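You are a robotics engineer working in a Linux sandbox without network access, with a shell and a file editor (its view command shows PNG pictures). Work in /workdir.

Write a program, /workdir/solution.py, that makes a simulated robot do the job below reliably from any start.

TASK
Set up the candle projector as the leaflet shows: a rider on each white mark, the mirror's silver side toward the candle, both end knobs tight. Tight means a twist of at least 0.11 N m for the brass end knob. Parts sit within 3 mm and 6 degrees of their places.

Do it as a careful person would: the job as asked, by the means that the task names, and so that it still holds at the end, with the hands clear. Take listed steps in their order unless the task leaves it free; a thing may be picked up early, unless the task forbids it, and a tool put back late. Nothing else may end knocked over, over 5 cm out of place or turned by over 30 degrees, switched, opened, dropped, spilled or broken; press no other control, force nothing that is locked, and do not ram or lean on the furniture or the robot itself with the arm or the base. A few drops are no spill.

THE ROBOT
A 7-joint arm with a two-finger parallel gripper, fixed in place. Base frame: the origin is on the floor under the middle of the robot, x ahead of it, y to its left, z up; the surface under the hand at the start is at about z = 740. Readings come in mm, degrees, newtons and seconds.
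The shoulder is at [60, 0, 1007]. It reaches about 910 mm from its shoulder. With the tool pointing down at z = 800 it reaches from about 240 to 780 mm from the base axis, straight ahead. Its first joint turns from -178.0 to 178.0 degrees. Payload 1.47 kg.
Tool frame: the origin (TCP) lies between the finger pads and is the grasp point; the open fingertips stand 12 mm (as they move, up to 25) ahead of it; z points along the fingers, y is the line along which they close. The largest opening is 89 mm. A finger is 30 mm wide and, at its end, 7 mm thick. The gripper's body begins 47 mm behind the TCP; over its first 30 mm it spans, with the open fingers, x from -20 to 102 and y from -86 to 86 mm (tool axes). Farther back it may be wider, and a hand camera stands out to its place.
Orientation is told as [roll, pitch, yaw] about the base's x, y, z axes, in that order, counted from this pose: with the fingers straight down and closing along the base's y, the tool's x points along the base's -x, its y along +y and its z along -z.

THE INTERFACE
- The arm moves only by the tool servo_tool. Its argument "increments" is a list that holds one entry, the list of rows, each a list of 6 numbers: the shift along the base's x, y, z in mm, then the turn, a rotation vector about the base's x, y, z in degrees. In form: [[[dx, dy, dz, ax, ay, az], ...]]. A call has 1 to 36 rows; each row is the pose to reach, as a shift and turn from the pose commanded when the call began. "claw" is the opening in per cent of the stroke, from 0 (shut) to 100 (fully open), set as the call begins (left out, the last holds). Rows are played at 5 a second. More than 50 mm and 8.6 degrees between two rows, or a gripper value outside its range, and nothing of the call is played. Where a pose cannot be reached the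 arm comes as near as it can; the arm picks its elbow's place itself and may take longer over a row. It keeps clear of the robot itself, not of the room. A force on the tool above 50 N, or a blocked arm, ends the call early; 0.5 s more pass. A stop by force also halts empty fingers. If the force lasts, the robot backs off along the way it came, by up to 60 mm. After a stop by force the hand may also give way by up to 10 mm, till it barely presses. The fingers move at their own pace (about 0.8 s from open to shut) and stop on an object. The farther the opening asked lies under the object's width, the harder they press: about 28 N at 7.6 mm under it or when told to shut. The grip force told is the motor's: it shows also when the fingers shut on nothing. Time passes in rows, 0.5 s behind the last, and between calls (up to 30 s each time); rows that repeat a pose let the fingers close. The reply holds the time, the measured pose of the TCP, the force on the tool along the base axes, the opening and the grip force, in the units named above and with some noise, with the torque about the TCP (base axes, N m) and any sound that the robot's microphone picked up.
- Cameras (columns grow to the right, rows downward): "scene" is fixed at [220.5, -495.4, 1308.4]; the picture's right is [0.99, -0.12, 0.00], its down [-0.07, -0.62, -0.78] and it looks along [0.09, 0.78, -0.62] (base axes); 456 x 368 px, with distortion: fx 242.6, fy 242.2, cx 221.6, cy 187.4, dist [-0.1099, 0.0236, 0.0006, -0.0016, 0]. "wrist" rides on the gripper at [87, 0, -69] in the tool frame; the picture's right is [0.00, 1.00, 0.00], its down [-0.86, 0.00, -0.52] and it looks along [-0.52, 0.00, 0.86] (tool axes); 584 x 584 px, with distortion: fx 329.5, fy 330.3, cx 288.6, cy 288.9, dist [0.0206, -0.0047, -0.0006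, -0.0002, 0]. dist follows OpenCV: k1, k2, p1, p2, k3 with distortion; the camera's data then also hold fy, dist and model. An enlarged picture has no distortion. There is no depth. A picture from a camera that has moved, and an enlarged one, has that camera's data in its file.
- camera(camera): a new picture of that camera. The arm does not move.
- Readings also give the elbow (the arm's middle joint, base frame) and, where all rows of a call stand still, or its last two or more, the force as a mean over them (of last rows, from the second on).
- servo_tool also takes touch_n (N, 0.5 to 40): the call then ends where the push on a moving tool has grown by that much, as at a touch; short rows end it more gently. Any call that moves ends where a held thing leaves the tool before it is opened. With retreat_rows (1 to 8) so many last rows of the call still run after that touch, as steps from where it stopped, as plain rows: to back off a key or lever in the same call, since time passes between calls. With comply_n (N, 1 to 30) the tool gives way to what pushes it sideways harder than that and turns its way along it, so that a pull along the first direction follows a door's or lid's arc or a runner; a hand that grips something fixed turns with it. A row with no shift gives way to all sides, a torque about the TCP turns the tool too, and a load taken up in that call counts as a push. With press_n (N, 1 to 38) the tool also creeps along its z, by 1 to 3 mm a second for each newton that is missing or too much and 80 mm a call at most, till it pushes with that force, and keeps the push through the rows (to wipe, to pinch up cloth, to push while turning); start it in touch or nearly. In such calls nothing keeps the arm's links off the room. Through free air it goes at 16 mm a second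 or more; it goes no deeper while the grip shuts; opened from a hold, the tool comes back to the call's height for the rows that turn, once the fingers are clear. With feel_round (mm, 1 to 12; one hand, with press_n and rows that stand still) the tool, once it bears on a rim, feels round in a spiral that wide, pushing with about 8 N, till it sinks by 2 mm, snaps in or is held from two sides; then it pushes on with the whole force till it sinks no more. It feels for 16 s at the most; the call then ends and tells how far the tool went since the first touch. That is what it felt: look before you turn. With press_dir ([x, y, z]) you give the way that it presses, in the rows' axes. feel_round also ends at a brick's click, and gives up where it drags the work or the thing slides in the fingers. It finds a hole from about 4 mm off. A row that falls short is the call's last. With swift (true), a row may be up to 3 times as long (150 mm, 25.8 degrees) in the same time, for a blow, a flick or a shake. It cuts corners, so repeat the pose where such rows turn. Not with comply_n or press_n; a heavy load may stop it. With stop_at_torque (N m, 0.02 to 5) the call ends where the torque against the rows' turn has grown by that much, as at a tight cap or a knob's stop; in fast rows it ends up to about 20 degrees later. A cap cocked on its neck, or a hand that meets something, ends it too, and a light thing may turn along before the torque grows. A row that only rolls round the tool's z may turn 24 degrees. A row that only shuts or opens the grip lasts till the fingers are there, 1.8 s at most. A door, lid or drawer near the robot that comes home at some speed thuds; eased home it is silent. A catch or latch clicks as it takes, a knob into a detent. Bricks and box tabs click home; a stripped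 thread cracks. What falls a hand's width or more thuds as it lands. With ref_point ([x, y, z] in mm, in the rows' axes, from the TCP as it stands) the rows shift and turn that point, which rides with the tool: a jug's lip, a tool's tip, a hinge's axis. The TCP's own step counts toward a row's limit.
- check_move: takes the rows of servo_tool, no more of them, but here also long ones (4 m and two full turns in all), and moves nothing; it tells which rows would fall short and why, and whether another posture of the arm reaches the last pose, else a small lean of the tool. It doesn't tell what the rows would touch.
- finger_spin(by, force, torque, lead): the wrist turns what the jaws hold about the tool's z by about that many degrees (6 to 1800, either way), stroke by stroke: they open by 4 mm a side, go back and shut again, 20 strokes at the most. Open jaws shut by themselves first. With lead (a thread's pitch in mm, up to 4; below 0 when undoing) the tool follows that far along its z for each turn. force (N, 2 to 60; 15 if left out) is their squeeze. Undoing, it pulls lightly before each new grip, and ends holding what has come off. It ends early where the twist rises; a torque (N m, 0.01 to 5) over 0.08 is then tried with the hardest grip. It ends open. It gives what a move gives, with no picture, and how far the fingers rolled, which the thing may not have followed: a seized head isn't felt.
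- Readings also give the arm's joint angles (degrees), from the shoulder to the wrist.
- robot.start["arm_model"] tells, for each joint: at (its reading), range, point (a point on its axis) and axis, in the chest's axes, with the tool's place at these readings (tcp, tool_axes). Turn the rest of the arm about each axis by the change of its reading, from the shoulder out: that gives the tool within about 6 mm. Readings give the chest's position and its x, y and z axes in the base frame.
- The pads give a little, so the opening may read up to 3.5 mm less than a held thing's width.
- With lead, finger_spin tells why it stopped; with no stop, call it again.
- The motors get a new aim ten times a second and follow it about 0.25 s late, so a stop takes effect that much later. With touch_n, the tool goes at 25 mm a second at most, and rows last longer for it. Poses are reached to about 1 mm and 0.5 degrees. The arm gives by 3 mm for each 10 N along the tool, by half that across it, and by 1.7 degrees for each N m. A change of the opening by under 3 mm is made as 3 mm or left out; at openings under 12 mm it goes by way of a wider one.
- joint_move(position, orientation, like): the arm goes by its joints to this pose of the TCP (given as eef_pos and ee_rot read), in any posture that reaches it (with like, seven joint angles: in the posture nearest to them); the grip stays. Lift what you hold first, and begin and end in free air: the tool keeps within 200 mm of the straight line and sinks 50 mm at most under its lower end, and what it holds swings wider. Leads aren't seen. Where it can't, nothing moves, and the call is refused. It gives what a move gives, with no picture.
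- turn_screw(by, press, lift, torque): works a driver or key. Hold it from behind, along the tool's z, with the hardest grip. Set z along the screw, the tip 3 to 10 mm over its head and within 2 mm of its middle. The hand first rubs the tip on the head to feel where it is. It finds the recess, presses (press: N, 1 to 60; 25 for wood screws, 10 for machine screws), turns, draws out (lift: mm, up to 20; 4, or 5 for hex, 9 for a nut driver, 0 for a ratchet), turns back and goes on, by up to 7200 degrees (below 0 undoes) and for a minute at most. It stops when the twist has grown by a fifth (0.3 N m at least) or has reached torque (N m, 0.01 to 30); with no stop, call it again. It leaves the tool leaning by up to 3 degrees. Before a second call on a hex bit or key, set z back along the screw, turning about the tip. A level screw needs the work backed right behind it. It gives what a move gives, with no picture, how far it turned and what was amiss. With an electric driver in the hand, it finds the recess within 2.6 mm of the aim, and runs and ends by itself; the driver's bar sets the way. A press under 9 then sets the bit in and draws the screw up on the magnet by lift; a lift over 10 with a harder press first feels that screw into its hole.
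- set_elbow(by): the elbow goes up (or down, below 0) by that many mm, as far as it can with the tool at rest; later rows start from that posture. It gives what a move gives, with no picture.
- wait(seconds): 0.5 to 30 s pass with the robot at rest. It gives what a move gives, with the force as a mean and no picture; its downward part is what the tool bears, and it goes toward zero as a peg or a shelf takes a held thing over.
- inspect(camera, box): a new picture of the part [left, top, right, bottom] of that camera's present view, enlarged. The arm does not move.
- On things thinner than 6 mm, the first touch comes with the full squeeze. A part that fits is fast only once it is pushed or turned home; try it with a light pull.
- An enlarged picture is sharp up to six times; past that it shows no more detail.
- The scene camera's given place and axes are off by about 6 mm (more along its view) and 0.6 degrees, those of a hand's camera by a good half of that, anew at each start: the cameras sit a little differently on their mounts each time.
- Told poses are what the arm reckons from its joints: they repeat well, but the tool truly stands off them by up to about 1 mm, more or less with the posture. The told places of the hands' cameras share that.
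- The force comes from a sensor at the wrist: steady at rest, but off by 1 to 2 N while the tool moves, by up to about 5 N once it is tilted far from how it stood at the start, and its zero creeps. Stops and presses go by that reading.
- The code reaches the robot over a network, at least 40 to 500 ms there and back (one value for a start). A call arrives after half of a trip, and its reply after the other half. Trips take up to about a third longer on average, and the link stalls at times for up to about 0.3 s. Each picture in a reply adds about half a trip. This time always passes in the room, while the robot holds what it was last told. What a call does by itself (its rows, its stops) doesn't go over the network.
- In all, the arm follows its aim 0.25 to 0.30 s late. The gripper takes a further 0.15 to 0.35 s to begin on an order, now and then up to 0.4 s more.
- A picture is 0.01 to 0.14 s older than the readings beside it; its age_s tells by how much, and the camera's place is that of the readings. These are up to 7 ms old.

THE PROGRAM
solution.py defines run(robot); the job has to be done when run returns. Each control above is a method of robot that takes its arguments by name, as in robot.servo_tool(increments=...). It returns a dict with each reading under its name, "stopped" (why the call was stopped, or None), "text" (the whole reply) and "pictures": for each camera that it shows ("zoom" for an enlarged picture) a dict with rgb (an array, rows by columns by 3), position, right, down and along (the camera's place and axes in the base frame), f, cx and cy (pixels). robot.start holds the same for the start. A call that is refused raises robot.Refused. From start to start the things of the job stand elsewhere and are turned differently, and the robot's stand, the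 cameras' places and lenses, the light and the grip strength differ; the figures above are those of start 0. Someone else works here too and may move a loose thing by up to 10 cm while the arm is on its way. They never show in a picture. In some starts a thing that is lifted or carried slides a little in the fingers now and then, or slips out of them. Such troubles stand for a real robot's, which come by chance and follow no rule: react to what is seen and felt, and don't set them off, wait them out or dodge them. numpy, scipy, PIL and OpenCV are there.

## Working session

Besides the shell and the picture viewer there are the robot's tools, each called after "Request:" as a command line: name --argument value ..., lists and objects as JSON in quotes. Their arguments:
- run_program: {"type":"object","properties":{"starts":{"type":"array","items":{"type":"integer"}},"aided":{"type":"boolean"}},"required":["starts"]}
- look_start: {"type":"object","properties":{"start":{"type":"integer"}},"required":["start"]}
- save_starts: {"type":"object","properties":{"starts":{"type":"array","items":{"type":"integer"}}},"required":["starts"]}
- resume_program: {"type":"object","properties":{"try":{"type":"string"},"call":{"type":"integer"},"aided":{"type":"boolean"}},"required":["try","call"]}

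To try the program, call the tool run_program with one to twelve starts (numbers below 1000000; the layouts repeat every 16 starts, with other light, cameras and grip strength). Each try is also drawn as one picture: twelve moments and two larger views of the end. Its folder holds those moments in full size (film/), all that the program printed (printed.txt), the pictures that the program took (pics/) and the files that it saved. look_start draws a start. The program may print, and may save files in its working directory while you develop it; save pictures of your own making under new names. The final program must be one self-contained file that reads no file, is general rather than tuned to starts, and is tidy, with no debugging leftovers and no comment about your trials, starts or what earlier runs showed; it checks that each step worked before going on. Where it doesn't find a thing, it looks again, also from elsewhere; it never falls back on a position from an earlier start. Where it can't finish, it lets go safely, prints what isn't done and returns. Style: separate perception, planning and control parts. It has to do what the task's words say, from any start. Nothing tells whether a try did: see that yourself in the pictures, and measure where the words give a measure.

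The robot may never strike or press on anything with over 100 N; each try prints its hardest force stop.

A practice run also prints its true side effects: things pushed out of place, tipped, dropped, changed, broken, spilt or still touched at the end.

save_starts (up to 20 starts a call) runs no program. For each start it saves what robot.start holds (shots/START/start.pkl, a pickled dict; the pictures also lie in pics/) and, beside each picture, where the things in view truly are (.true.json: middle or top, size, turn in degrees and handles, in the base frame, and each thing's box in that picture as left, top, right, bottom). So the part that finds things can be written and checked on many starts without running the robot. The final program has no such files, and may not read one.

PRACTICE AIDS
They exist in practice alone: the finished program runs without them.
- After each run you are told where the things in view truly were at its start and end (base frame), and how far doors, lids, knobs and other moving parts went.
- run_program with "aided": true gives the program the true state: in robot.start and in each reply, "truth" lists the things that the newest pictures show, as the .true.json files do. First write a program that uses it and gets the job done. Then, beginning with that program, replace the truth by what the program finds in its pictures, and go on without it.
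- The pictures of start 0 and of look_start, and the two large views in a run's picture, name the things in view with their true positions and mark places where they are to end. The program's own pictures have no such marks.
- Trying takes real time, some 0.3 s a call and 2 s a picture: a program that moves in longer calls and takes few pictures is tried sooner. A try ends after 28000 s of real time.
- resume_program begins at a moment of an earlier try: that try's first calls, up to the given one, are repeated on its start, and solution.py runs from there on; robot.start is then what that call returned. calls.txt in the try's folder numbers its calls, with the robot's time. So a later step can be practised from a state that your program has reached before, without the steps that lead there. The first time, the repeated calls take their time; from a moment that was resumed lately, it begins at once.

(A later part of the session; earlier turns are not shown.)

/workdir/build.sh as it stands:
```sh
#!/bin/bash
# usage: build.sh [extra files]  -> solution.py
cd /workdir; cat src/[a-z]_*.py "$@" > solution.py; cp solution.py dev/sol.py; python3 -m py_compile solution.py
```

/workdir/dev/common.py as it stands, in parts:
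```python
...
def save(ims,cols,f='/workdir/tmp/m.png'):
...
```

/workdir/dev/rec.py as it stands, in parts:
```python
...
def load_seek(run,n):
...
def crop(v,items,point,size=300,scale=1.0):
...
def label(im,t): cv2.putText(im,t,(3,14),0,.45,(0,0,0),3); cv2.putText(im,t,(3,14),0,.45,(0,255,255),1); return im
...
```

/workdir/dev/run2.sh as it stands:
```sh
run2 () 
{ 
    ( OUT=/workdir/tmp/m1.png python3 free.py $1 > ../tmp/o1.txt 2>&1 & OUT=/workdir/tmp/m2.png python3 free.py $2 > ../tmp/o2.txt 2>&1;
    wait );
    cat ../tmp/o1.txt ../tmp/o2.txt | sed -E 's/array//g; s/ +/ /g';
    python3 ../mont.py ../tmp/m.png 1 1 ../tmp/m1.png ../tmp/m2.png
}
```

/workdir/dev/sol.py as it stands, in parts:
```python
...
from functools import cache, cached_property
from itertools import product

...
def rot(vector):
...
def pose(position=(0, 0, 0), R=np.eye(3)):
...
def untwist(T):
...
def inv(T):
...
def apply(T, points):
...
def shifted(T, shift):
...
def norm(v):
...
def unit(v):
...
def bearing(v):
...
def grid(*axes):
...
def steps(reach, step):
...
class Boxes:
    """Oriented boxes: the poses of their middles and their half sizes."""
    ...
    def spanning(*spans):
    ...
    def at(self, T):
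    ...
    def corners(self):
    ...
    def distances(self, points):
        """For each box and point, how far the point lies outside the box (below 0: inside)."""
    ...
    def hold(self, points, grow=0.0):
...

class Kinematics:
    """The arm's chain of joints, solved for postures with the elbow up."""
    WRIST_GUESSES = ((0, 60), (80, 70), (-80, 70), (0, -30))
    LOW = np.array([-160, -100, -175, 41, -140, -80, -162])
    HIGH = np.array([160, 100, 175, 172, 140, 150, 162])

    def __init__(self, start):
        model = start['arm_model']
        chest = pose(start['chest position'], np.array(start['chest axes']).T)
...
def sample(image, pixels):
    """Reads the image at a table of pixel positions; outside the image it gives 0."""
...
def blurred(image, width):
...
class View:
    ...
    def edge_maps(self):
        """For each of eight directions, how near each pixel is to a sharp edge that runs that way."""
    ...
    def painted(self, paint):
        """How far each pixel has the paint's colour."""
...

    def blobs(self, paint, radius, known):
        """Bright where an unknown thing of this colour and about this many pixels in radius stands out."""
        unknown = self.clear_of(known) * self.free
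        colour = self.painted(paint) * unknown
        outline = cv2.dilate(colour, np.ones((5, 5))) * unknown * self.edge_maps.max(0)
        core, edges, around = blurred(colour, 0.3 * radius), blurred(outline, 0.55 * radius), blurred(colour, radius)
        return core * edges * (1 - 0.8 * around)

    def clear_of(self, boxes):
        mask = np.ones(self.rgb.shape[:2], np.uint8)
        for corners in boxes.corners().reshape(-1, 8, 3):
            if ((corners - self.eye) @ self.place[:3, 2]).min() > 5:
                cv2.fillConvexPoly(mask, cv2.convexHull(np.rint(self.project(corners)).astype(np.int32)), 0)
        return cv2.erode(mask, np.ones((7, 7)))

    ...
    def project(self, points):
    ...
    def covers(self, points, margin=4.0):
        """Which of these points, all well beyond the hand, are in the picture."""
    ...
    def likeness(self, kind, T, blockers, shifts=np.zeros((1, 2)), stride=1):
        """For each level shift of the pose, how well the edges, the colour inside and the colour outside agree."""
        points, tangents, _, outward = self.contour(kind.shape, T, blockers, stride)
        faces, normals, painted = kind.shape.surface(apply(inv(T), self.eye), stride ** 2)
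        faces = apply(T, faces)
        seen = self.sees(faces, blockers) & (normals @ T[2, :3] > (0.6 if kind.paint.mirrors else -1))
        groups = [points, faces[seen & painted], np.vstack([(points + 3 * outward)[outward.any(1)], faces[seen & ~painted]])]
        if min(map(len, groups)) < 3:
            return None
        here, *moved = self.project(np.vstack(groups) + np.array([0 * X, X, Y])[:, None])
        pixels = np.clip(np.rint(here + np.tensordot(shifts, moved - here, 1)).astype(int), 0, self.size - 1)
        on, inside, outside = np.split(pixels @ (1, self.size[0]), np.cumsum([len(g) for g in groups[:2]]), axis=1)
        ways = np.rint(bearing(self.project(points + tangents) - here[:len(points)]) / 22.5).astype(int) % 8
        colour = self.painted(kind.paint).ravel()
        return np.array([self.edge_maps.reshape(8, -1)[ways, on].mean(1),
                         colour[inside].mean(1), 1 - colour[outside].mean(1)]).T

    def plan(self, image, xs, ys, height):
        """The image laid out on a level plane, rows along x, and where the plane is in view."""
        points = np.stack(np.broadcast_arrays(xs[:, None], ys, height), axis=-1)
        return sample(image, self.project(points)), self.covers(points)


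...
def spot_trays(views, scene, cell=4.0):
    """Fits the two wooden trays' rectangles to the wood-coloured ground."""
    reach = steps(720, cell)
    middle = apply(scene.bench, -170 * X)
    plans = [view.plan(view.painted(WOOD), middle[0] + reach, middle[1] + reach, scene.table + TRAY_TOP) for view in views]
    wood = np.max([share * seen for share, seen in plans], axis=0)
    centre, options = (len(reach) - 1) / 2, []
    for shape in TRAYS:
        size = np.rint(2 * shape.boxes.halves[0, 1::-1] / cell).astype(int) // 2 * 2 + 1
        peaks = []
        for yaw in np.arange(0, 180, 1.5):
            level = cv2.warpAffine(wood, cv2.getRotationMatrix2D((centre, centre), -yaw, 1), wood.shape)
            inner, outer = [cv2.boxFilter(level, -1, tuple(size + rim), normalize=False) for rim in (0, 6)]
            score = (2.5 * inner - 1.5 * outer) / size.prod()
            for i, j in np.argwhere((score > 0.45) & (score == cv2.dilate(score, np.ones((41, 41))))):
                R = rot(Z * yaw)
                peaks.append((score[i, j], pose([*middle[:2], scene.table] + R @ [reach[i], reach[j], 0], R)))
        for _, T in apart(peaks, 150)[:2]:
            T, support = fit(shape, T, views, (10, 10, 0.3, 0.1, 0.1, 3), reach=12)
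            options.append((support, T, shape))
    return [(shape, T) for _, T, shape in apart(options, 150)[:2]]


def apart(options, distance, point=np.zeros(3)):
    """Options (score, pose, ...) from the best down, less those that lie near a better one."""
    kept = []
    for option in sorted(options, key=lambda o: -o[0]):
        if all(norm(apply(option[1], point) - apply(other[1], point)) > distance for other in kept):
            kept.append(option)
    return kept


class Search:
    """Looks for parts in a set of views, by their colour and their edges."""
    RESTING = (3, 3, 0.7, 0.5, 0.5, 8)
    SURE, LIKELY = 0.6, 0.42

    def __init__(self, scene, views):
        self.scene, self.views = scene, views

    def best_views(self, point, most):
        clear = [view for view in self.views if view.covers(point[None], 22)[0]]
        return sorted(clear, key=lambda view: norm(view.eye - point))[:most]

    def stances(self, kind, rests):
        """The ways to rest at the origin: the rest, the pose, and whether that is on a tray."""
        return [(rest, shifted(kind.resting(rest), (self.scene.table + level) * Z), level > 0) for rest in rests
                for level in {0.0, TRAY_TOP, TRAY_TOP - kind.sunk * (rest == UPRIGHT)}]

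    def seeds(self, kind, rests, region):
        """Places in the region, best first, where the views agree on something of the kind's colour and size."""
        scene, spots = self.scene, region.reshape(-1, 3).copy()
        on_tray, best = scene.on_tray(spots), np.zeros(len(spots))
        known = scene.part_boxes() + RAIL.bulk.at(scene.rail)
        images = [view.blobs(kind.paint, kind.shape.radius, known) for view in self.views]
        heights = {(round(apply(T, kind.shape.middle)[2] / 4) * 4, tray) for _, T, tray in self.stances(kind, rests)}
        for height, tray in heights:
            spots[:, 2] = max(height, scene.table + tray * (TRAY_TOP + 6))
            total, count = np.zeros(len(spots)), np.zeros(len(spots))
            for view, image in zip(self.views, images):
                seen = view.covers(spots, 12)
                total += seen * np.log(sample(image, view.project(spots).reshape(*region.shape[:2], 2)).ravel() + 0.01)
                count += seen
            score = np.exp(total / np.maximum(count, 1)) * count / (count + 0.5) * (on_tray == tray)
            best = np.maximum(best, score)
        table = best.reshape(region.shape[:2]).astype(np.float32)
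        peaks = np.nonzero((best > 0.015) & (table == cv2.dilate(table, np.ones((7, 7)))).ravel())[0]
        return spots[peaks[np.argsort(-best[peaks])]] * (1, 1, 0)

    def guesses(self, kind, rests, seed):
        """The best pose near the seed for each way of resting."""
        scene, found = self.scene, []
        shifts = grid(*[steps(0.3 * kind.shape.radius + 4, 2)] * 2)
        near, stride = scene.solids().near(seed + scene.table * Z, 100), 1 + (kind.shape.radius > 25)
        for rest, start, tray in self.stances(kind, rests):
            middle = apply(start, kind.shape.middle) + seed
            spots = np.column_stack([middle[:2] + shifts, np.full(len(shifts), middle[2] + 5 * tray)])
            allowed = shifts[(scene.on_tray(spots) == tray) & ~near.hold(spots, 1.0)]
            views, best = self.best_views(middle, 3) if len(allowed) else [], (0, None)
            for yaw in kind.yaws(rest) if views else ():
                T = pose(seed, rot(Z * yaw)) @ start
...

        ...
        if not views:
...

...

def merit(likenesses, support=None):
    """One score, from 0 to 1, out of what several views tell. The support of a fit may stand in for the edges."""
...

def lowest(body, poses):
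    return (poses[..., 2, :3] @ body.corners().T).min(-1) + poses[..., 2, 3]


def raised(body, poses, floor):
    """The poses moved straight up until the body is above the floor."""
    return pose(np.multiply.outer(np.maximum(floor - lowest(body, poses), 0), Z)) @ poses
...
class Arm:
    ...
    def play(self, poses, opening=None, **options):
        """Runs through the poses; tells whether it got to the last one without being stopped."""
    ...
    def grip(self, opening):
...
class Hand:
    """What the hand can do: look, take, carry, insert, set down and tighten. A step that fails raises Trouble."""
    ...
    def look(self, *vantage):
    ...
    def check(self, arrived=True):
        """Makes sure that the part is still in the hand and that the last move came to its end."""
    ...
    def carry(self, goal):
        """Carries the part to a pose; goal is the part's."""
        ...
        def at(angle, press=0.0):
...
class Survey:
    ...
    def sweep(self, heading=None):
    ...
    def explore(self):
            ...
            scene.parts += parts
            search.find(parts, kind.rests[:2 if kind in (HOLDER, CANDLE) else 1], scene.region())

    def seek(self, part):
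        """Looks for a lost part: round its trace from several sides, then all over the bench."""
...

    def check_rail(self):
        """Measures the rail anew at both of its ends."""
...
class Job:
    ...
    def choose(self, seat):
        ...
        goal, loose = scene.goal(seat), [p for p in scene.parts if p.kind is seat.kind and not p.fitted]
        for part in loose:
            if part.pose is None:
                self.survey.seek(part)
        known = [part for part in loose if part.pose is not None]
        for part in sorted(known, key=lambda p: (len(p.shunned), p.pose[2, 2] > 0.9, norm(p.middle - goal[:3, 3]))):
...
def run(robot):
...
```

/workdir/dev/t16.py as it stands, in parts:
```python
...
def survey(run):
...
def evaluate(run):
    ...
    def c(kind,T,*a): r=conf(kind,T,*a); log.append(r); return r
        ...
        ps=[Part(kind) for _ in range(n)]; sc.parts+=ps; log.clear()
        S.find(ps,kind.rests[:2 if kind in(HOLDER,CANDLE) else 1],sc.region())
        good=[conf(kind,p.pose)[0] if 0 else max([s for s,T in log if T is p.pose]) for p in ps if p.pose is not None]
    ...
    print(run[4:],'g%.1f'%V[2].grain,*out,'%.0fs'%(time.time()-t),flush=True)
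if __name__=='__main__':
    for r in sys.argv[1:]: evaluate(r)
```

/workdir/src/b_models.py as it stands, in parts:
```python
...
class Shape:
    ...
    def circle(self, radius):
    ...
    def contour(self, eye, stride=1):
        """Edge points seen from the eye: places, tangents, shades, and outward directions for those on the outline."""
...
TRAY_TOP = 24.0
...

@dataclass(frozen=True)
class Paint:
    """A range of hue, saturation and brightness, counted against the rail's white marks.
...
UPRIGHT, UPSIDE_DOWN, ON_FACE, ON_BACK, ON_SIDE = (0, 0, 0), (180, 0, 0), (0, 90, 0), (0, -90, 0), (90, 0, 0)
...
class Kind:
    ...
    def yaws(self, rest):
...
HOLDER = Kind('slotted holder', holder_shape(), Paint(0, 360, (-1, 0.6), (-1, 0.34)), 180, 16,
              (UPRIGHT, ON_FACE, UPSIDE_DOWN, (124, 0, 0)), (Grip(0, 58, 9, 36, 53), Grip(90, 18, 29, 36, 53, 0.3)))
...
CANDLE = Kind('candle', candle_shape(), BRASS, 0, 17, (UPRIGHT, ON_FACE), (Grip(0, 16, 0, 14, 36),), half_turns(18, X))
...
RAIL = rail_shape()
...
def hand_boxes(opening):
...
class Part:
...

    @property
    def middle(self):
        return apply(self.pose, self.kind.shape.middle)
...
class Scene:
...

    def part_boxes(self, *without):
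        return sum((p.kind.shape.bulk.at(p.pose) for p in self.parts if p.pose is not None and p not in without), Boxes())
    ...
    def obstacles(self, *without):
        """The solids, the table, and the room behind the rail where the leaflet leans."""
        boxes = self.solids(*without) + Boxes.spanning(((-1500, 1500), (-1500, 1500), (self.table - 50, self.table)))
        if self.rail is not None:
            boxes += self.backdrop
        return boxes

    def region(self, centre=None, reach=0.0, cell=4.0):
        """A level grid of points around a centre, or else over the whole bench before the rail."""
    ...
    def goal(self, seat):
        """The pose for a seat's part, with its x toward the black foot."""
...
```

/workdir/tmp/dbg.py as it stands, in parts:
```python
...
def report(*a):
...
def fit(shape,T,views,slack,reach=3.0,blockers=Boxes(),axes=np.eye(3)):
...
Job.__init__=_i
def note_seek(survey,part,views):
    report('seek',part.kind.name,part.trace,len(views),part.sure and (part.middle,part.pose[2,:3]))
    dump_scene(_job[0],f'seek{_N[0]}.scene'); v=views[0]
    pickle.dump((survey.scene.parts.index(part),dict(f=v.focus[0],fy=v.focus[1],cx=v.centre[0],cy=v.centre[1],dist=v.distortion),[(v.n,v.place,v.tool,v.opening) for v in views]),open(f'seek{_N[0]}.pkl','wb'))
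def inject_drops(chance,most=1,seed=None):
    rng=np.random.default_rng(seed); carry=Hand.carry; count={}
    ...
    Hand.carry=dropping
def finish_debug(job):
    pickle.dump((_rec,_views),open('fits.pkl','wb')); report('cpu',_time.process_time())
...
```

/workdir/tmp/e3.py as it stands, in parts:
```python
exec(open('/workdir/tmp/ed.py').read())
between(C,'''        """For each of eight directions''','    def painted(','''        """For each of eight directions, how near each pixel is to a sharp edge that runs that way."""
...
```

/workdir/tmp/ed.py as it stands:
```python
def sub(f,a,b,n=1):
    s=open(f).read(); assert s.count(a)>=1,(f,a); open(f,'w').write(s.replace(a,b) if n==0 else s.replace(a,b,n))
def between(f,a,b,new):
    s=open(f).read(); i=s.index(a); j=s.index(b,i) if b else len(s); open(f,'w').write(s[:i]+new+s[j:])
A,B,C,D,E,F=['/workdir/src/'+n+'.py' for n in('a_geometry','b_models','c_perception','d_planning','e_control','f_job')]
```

View /workdir/tmp/m.png

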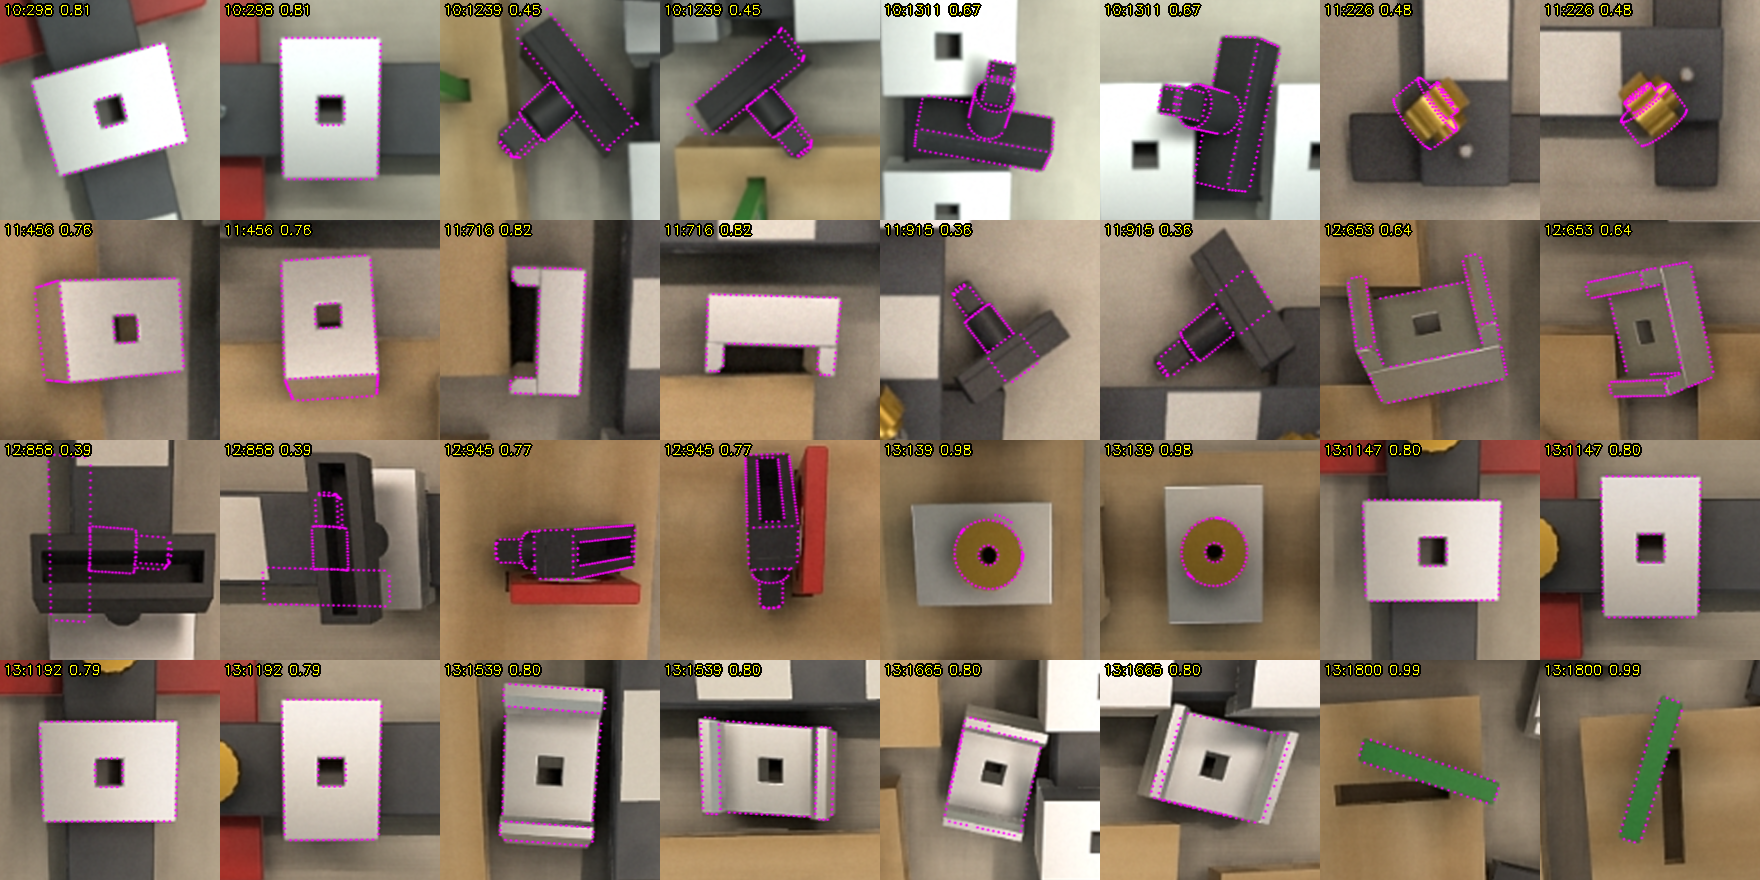

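```bash
cd /workdir && export OMP_NUM_THREADS=1 OPENBLAS_NUM_THREADS=1 && cat > tmp/e4.py <<'E'
exec(open('/workdir/tmp/ed.py').read())
sub(A,"from itertools import product","from itertools import chain, islice, product")
between(C,'    def blobs(self','    def clear_of(','''    def blobs(self, paint, radius, unknown, edges):
        """Bright where a thing of this colour and about this many pixels in radius has edges in the unknown area."""
        colour = self.painted(paint) * unknown
        outline = cv2.dilate(colour, np.ones((5, 5))) * unknown * edges.max(0)
        return blurred(colour, 0.3 * radius) * blurred(outline, 0.55 * radius) * (1 - 0.8 * blurred(colour, radius))

    def strange_edges(self, scene):
        """The edge maps, dimmed on the leaflet and along the edges of all known things."""
        strange = self.free * self.clear_of(scene.backdrop(60, 120))
        for shape, T, blockers in scene.things():
            points, tangents, _, _ = self.contour(shape, T, blockers)
            ends = self.project(points[:, None] + tangents[:, None] * np.array([[-0.6], [0.6]]) * shape.spacing)
            cv2.polylines(strange, np.rint(ends).astype(np.int32), False, 0, 5)
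        return self.edge_maps * np.float32(0.2 + 0.8 * strange)

''')
sub(C,'''    def plan(self, image''','''    def rough_likeness(self, kind, poses, edge_maps):
        """A quick score for each of many poses, which leaves aside what may be hidden."""
        edges, faces = kind.shape.edges[::len(kind.shape.edges) // 80 + 1], kind.shape.faces[:60]
        back, origins = np.swapaxes(poses[:, :3, :3], 1, 2), poses[:, None, :3, 3]
        sight = unit(((self.eye - origins) @ poses[:, :3, :3])[:, 0] - kind.shape.middle)
        shown = np.maximum(sight @ edges[:, 6:9].T, sight @ edges[:, 9:12].T) > 0.15
        facing = np.maximum(sight @ faces[:, 3:6].T, 0) * faces[:, 6]
        here, ahead, skin = [self.project(points @ back + origins)
                             for points in (edges[:, :3], edges[:, :3] + edges[:, 3:6], faces[:, :3])]
        columns, rows = np.moveaxis(np.clip(np.rint(here).astype(int), 0, self.size - 1), -1, 0)
        on_edges = np.sum(edge_maps[way_of(ahead - here), rows, columns] * shown, 1) / (shown.sum(1) + 3)
        colour = np.sum(sample(self.painted(kind.paint), skin) * facing, 1) / (facing.sum(1) + 0.01)
        return on_edges * (0.15 + 0.85 * colour)

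    def plan(self, image''')
sub(C,"ways = np.rint(bearing(self.project(points + tangents) - here[:len(points)]) / 22.5).astype(int) % 8","ways = way_of(self.project(points + tangents) - here[:len(points)])")
sub(C,'''@dataclass
class Match:''','''def way_of(directions):
    """Which of the eight edge maps belongs to each direction in a picture."""
    return np.rint(bearing(directions) / 22.5).astype(int) % 8


@dataclass
class Match:''')
between(C,'class Search:','def merit(','''class Search:
    """Looks for parts in a set of views, by their colour and their edges.
    resting and askew yield options, each a score and a pose, from the likeliest place on."""
    SURE, LIKELY = 0.66, 0.4

    def __init__(self, scene, views):
        self.scene, self.views = scene, views

    def find(self, parts, options):
        """Gives poses to as many of these parts, all of one kind, as it can; tells whether all are beyond doubt."""
        kind, missing, doubtful = parts[0].kind, list(parts), []
        for score, T in options:
            if score > self.SURE and self.vacant(kind, T):
                missing.pop().pose = T
            else:
                doubtful.append((score, T))
            if not missing:
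                return True
        for score, T in sorted(doubtful, key=lambda option: -option[0]):
            if missing and score > self.LIKELY and self.vacant(kind, T):
                missing.pop().pose = T
        return False

    def vacant(self, kind, T):
        return kind.shape.bulk.gaps(T[None], self.scene.part_boxes())[0] > -7

    def best_views(self, point, most):
        clear = [view for view in self.views if view.covers(point[None], 22)[0]]
        return sorted(clear, key=lambda view: norm(view.eye - point))[:most]

    def agreement(self, images, spots):
        """How far the views' images agree that something is at each spot of a grid."""
        total, count = 0, 0
        for view, image in zip(self.views, images):
            seen = view.covers(spots.reshape(-1, 3), 12).reshape(spots.shape[:2])
            total, count = total + seen * np.log(sample(image, view.project(spots)) + 0.01), count + seen
        return np.float32(np.exp(total / np.maximum(count, 1)) * count / (count + 0.5))

    def confirm(self, kind, T, slack):
        """Refines a guess; gives its score and its pose."""
        middle = apply(T, kind.shape.middle)
        near, views = self.scene.solids().near(middle, 130), self.best_views(middle, 4)
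        if not views:
            return 0.0, T
        T, _ = fit(kind.shape, T, views, slack, 3.0, near)
        return merit([view.likeness(kind, T, near) for view in views])[0], T

    def resting(self, kind, rests, region):
        """Options for a part that rests level on the table or on a tray."""
        scene, rail = self.scene, RAIL.bulk.at(self.scene.rail)
        stances = [(rest, shifted(kind.resting(rest), (scene.table + level) * Z), level > 0) for rest in rests
                   for level in {0.0, TRAY_TOP, TRAY_TOP - kind.sunk * (rest == UPRIGHT)}]
        images = [view.blobs(kind.paint, kind.shape.radius, view.free * view.clear_of(scene.part_boxes() + rail),
                             view.edge_maps) for view in self.views]
        on_tray = scene.on_tray(region.reshape(-1, 3)).reshape(region.shape[:2])
        heights = {(max((apply(T, kind.shape.middle)[2] - scene.table) // 4 * 4 + 2, tray * (TRAY_TOP + 6)), tray)
                   for _, T, tray in stances}
        scores = np.max([self.agreement(images, region + height * Z) * (on_tray == tray) for height, tray in heights], 0)
        for _, seed in peaks(scores, region):
            taken = any(norm((p.middle - seed)[:2]) < 0.4 * p.kind.shape.radius + 5
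                        for p in scene.parts if p.pose is not None)
            if not taken and not rail.hold([seed + 14 * Z], 6)[0]:
                yield best_of(self.confirm(kind, T, (3, 3, 0.7, 0.5, 0.5, 8)) for T in self.guesses(kind, stances, seed))

    def guesses(self, kind, stances, seed):
        """The best pose near the seed for each stance: a rest, its pose at the origin, and whether that is on a tray."""
        scene, found, place = self.scene, [], seed * (1, 1, 0)
        shifts = grid(*[steps(0.3 * kind.shape.radius + 4, 2)] * 2)
        near, stride = scene.solids().near(seed, 100), 1 + (kind.shape.radius > 25)
        for rest, start, tray in stances:
            middle = apply(start, kind.shape.middle) + place
            spots = np.column_stack([middle[:2] + shifts, np.full(len(shifts), middle[2] + 5 * tray)])
            allowed = shifts[(scene.on_tray(spots) == tray) & ~near.hold(spots, 1.0)]
            views, best = self.best_views(middle, 3) if len(allowed) else [], (0, None)
            for yaw in kind.yaws(rest) if views else ():
                T = pose(place, rot(Z * yaw)) @ start
                scores = merit([view.likeness(kind, T, near, allowed, stride) for view in views])
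                if scores.max() > best[0]:
                    best = (scores.max(), shifted(T, (*allowed[scores.argmax()], 0)))
            found.append(best)
        return [T for score, T in found if score > max(0.25, 0.75 * best_of(found)[0])]

    def askew(self, kind, region):
        """Options for a part that lies anyhow, on or against other things."""
        scene, radius, seeds = self.scene, kind.shape.radius, []
        solids, edges = scene.solids(), {view: view.strange_edges(scene) for view in self.views}
        images = [view.blobs(kind.paint, radius, view.free, np.maximum(edges[view] - 0.2, 0)) for view in self.views]
        for height in np.arange(8, 125, 8):
            for score, seed in peaks(self.agreement(images, region + height * Z), region + height * Z):
                room = solids.distances(seed[None]).min()
                if 2 < room and min(room, height) < 0.7 * radius + 4 and not scene.backdrop().hold([seed])[0]:
                    seeds.append((score, pose(seed)))
        for _, seed in apart(seeds, radius + 10):
            options = [self.confirm(kind, T, (3, 3, 3, 5, 5, 5)) for T in self.tumble(kind, seed[:3, 3], edges)]
            yield best_of((score * self.bearable(kind, T[None], 4)[0], T) for score, T in options if self.vacant(kind, T))

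    def bearable(self, kind, poses, play):
        """1 for poses that touch what lies round them, less for those that hang in the air or cut into it."""
        scene, bulk = self.scene, kind.shape.bulk
        gaps = np.minimum(bulk.gaps(poses, scene.solids().near(poses[0, :3, 3], 150)), lowest(bulk, poses) - scene.table)
        return np.clip(1 + (play - abs(gaps + 2)) / 15, 0.6, 1)

    def tumble(self, kind, seed, edges):
        """Likely poses near the seed, bred from a swarm of random ones on ever sharper edge maps."""
        views, random, centring = self.best_views(seed, 4), np.random.default_rng(0), pose(-kind.shape.middle)
        swarm = pose(seed + random.normal(size=(24000, 3)) * (0.2 * kind.shape.radius + 2),
                     Rotation.random(24000, random_state=random).as_matrix())
        for blur, kept, brood in ((5, 500, 14), (3.5, 250, 20), (2.2, 120, 30), (1.3, 60, 50), (0.7, 14, 1)):
            scores = np.zeros(len(swarm))
            for view in views:
                maps = edges[view] + 0.1 * blur * (np.roll(edges[view], 1, 0) + np.roll(edges[view], -1, 0))
                scores += view.rough_likeness(kind, swarm @ centring, np.array([blurred(m, blur) for m in maps]))
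            best = np.argsort(-scores)[:2500]
            best = best[np.argsort(-scores[best] * self.bearable(kind, swarm[best] @ centring, 2 * blur + 4))]
            cells = np.rint(untwist(swarm[best]) / (8, 8, 8, 20, 20, 20) / (0.4 + blur / 5))
            swarm = swarm[best[np.sort(np.unique(cells, axis=0, return_index=True)[1])[:kept]]]
            jolts = random.normal(size=(brood, len(swarm), 6)) * blur * (np.arange(brood) > 0)[:, None, None]
            swarm = (swarm @ pose(0.6 * jolts[..., :3], rot(jolts[..., 3:] * 75 / kind.shape.radius))).reshape(-1, 4, 4)
        return swarm @ centring


def peaks(scores, spots):
    """The scores that stand out on a grid, with their spots, from the best down."""
    top = (scores > 0.015) & (scores == cv2.dilate(scores, np.ones((7, 7))))
    return sorted(zip(scores[top], spots[top]), key=lambda peak: -peak[0])


def best_of(options):
    return max(options, key=lambda option: option[0], default=(0.0, None))


''')
sub(C,"        peaks = []\n","        tops = []\n"); sub(C,"peaks.append((score[i, j]","tops.append((score[i, j]"); sub(C,"apart(peaks, 150)","apart(tops, 150)")
sub(C,'''def apart(options, distance, point=np.zeros(3)):''','''def apart(options, distance):''')
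sub(C,"norm(apply(option[1], point) - apply(other[1], point)) > distance","norm(option[1][:3, 3] - other[1][:3, 3]) > distance")
between(D,'def lowest(','def raised(','')
sub(A,'''class Kinematics:''','''def lowest(body, poses):
    """The height of the boxes' lowest corner in each of the poses."""
    return (poses[..., 2, :3] @ body.corners().T).min(-1) + poses[..., 2, 3]


class Kinematics:''')
between(B,'''    @property
    def backdrop''','    def part_boxes(','''    def backdrop(self, depth=400.0, height=330.0):
        """The room behind the rail where the leaflet leans."""
        return Boxes.spanning(((0, depth), (-400, 400), (0, height))).at(self.bench @ pose(70 * X, rot(25 * Y)))

    def things(self):
        """The shape and the pose of every known thing, and the boxes that may hide it."""
        return ([(shape, T, self.solids()) for shape, T in self.trays + [(RAIL, self.rail)]]
                + [(p.kind.shape, p.pose, self.solids(p)) for p in self.parts if p.pose is not None])

''')
sub(B,"boxes += self.backdrop\n","boxes += self.backdrop()\n")
sub(B,'''"""The solids, the table, and the room behind the rail where the leaflet leans."""''','''"""All that the hand must keep clear of."""''')
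sub(F,"""            search.find(parts, kind.rests[:2 if kind in (HOLDER, CANDLE) else 1], scene.region())
""","""            search.find(parts, islice(search.resting(kind, kind.rests[:2], scene.region()), count + 12))
""".replace("kind.rests[:2]","kind.rests[:2 if kind in (HOLDER, CANDLE) else 1]"))
between(F,"    def seek(self","    def check_rail(",'''    def circle(self, point, distance):
        """Views of a place on the bench from above and slantwise from four sides."""
        spot = np.array([*point[:2], self.scene.table + TRAY_TOP])
        return [self.hand.look(spot, distance, self.outward + side, tilt)
                for side, tilt in ((90, 16), (50, -15), (140, -15), (-140, -15), (-50, -15))]

    def pick_out(self, part, views, region, tries):
        """Gives the part its likeliest pose in the region, if any; tells whether that is beyond doubt."""
        search, kind, part.pose = Search(self.scene, views), part.kind, None
        sure = search.find([part], chain(islice(search.resting(kind, kind.rests, region), tries),
                                         islice(search.askew(kind, region), tries)))
        part.sure = part.pose is not None
        note_seek(self, part, views, sure)
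        return sure

    def seek(self, part):
        """Looks for a lost part: round its trace, then all over the bench, and at last closely at what may be it."""
        scene, trace = self.scene, part.trace
        if trace is not None and self.pick_out(part, self.circle(trace, 280), scene.region(trace, 150), 4):
            return
        for everywhere in (False, True):
            if everywhere and part.pose is None:
                self.pick_out(part, self.sweep(self.outward + 90), scene.region(), 8)
            if part.pose is not None:
                self.pick_out(part, self.circle(part.middle, 220), scene.region(part.middle, 40), 2)
            if part.pose is not None:
                return
        part.trace = None

''')
sub(F,"""        for part in loose:
            if part.pose is None:
                self.survey.seek(part)
""","""        for part in loose:
            if part.pose is None and (part.trace is not None or all(p.pose is None for p in loose)):
                self.survey.seek(part)
""")
G='/workdir/tmp/dbg.py'
sub(G,"def note_seek(survey,part,views):\n    report('seek',part.kind.name,part.trace,len(views),part.sure and (part.middle,part.pose[2,:3]))","def note_seek(survey,part,views,sure):\n    report('seek',part.kind.name,len(views),sure,*((part.middle.round(),part.pose[2,:3]) if part.sure else ()))")
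between(G,"def inject_drops(","def finish_debug(",'''def inject_drops(chance,most=1,seed=None,early=0.8):
    rng=np.random.default_rng(seed); carry=Hand.carry; count={}
    def dropping(self,goal):
        arm,load=self.arm,self.load
        if rng.random()<chance and count.get(load.part,0)<most:
            count[load.part]=count.get(load.part,0)+1
            route=self.planner.route(arm.aim,arm.joints,goal@inv(load.held),hand_boxes(load.width)+load.bulk)
            way=np.cumsum(norm(np.diff(np.r_[[arm.aim],route][:,:3,3],axis=0)))
            k=int(np.searchsorted(way,rng.uniform(0,min(130,way[-1])) if rng.random()<early else rng.uniform(0,way[-1])))
            report('INJECT',load.part.kind.name,k,len(route),apply(route[k]@load.held,load.part.kind.shape.middle))
            if k: arm.play(route[:k])
            arm.play(route[np.minimum(np.arange(k,k+2),len(route)-1)],load.width+14); arm.rest(); arm.grip(0); self.check(False)
        carry(self,goal)
    Hand.carry=dropping
''')
E
python3 tmp/e4.py; ./build.sh tmp/dbg.py; cd dev; cat > free.py <<'E'
from rec import *
if __name__=='__main__':
    ims=[]
    for a in sys.argv[1:]:
        s,n=a.split(':'); run=s if '_' in s else f"{os.environ.get('RUN','023')}_start{s}"; sc,p,V=load_seek(run,int(n)); old=p.pose; p.pose=None
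        if run.startswith('023'): V=V[:4]
        S=Search(sc,V); k=p.kind; c=p.trace if p.trace is not None else apply(old,k.shape.middle); reg=sc.region(c,150) if len(V)<7 else sc.region(); log=[]
        def spy(tag,o):
            for s_,T in islice(o,4): log.append(f'{tag}{s_:.2f}'+('' if s_<.35 else f' {apply(T,k.shape.middle).round()}{T[2,:3].round(1)}')); yield s_,T
        t=time.time(); S.find([p],chain(spy('r',S.resting(k,k.rests,reg)),spy('a',S.askew(k,reg))))
        print(a,k.name,*log,'%.0fs'%(time.time()-t))
        pt=[*c[:2],770] if p.pose is None else p.middle
        for v in V[1:4:2]: ims.append(label(crop(v,[] if p.pose is None else [(k.shape,p.pose)],pt,220,1 if p.pose is None else 1.8),a))
    save(ims,8,os.environ.get('OUT','/workdir/tmp/m.png'))
E
. ./run2.sh; run2 "10:298 10:1311 11:226 11:456 11:716 12:653" "12:858 12:945 13:139 13:1147 13:1665 13:1969"
sed -i 's/        S.find(ps,kind.rests\[:2 if kind in(HOLDER,CANDLE) else 1\],sc.region())/        S.find(ps,islice(S.resting(kind,kind.rests[:2 if kind in(HOLDER,CANDLE) else 1],sc.region()),n+12))/' t16.py;  (python3 t16.py 024_start26 024_start27  023_start11 & python3 t16.py 024_start14 024_start15 024_start22; wait)
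```

```text
10:298 rider r0.26 r0.26 r0.00 r0.30 a0.19 a0.81 [269. 734. 777.][-0. -0. 1.] 21s
10:1311 slotted holder r0.34 r0.00 r0.00 r0.41 [406. 544. 749.][-1. 0. 0.] a0.67 [504. 524. 799.][-0.7 0. -0.7] 15s
11:226 end knob a0.47 [ 593. -117. 785.][-0.9 0.4 -0.2] a0.29 11s
11:456 rider r0.76 [548. 214. 757.][0. 0. 1.] 2s
11:716 rider r0.38 [555. 86. 769.][-0. 1. 0.] r0.45 [553. 138. 761.][-1. 0. 0.] r0.39 [554. 240. 757.][-0. 0. 1.] r0.30 a0.79 [554. 128. 758.][-1. -0.1 0.1] 13s
12:653 rider r0.52 [579. 190. 756.][0. 0. 1.] r0.37 [509. 192. 756.][-0. 0. 1.] r0.29 r0.25 a0.64 [577. 195. 768.][ 0.6 0.1 -0.8] a0.00 a0.44 [610. 30. 768.][0.3 1. 0. ] a0.45 [610. 31. 776.][-0.5 -0.9 0. ] 25s
12:858 slotted holder r0.00 r0.00 r0.00 r0.00 a0.35 a0.30 a0.00 a0.00 36s
12:945 slotted holder r0.22 r0.22 r0.00 a0.77 [525. 68. 782.][ 0. -0.8 0.6] 14s
13:139 end knob a0.00 a0.99 [489. 343. 802.][-0.1 -0.1 1. ] 16s
13:1147 rider r0.30 r0.32 r0.00 r0.00 a0.32 a0.31 a0.80 [609. 275. 775.][0.1 0.1 1. ] 32s
13:1665 rider r0.58 [559. 76. 756.][-0. -0. -1.] r0.73 [560. 83. 756.][-0. -0. -1.] 4s
13:1969 red objective r0.62 [530. 1. 744.][-1. -0. -0.] r0.55 [549. 13. 765.][ 0. 1. -0.] a0.98 [544. -4. 764.][-1. -0.1 0.1] 14s
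start26 g1.6 slo 0.76 mir 0.86 gre 0.83 red 0.83 arr 0.81 can 0.74 end 0.83 can 0.79 rid 0.77 whi 0.89 26s
start14 g1.6 slo 0.65/0.26! mir 0.83 gre 0.78 red 0.77/0.24 arr 0.75/0.47 can 0.66 end 0.79 can 0.67 rid 0.74 whi 0.84 33s
start27 g0.9 slo 0.63/0.29 mir 0.87 gre 0.87 red 0.80 arr 0.87 can 0.82 end 0.88 can 0.75 rid 0.78/0.25 whi 0.91 32s
start15 g1.0 slo 0.77/0.27 mir 0.83 gre 0.81 red 0.86 arr 0.85 can 0.78 end 0.85 can 0.65 rid 0.74/0.26 whi 0.91/0.23 28s
start22 g0.9 slo 0.80 mir 0.87 gre 0.86 red 0.85 arr 0.88 can 0.83 end 0.91 can 0.81 rid 0.80/0.19 whi 0.92 26s
start11 g1.4 slo 0.56/0.29 mir 0.86 gre 0.82 red 0.81 arr 0.76 can 0.76 end 0.84 can 0.66 rid 0.76 whi 0.90/0.19 31s
```

```bash
cd /workdir && ls && wc -l src/*.py && cat build.sh && cat tmp/inj.py tmp/r1.py && ls runs | tail -20
```

```text
__pycache__
build.sh
data
dev
mont.py
pics
runs
shots
solution.py
src
start0
tmp
xlib.py
   245 src/a_geometry.py
   479 src/b_models.py
   516 src/c_perception.py
   244 src/d_planning.py
   317 src/e_control.py
   259 src/f_job.py
  2060 total
#!/bin/bash
# usage: build.sh [extra files]  -> solution.py
cd /workdir; cat src/[a-z]_*.py "$@" > solution.py; cp solution.py dev/sol.py; python3 -m py_compile solution.py

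inject_drops(0.6); Job.PATIENCE=5
_run=run
def run(robot):
    try: _run(Spy(robot))
    except Exception:
        report(traceback.format_exc()); print(traceback.format_exc()[-300:])
    finish_debug(_job[0])
021_start2
022_start1
022_start3
022_start4
022_start5
022_start6
022_start7
022_start8
022_start9
023_start10
023_start11
023_start12
023_start13
024_start14
024_start15
024_start22
024_start26
024_start27
024_start28
024_start29
```

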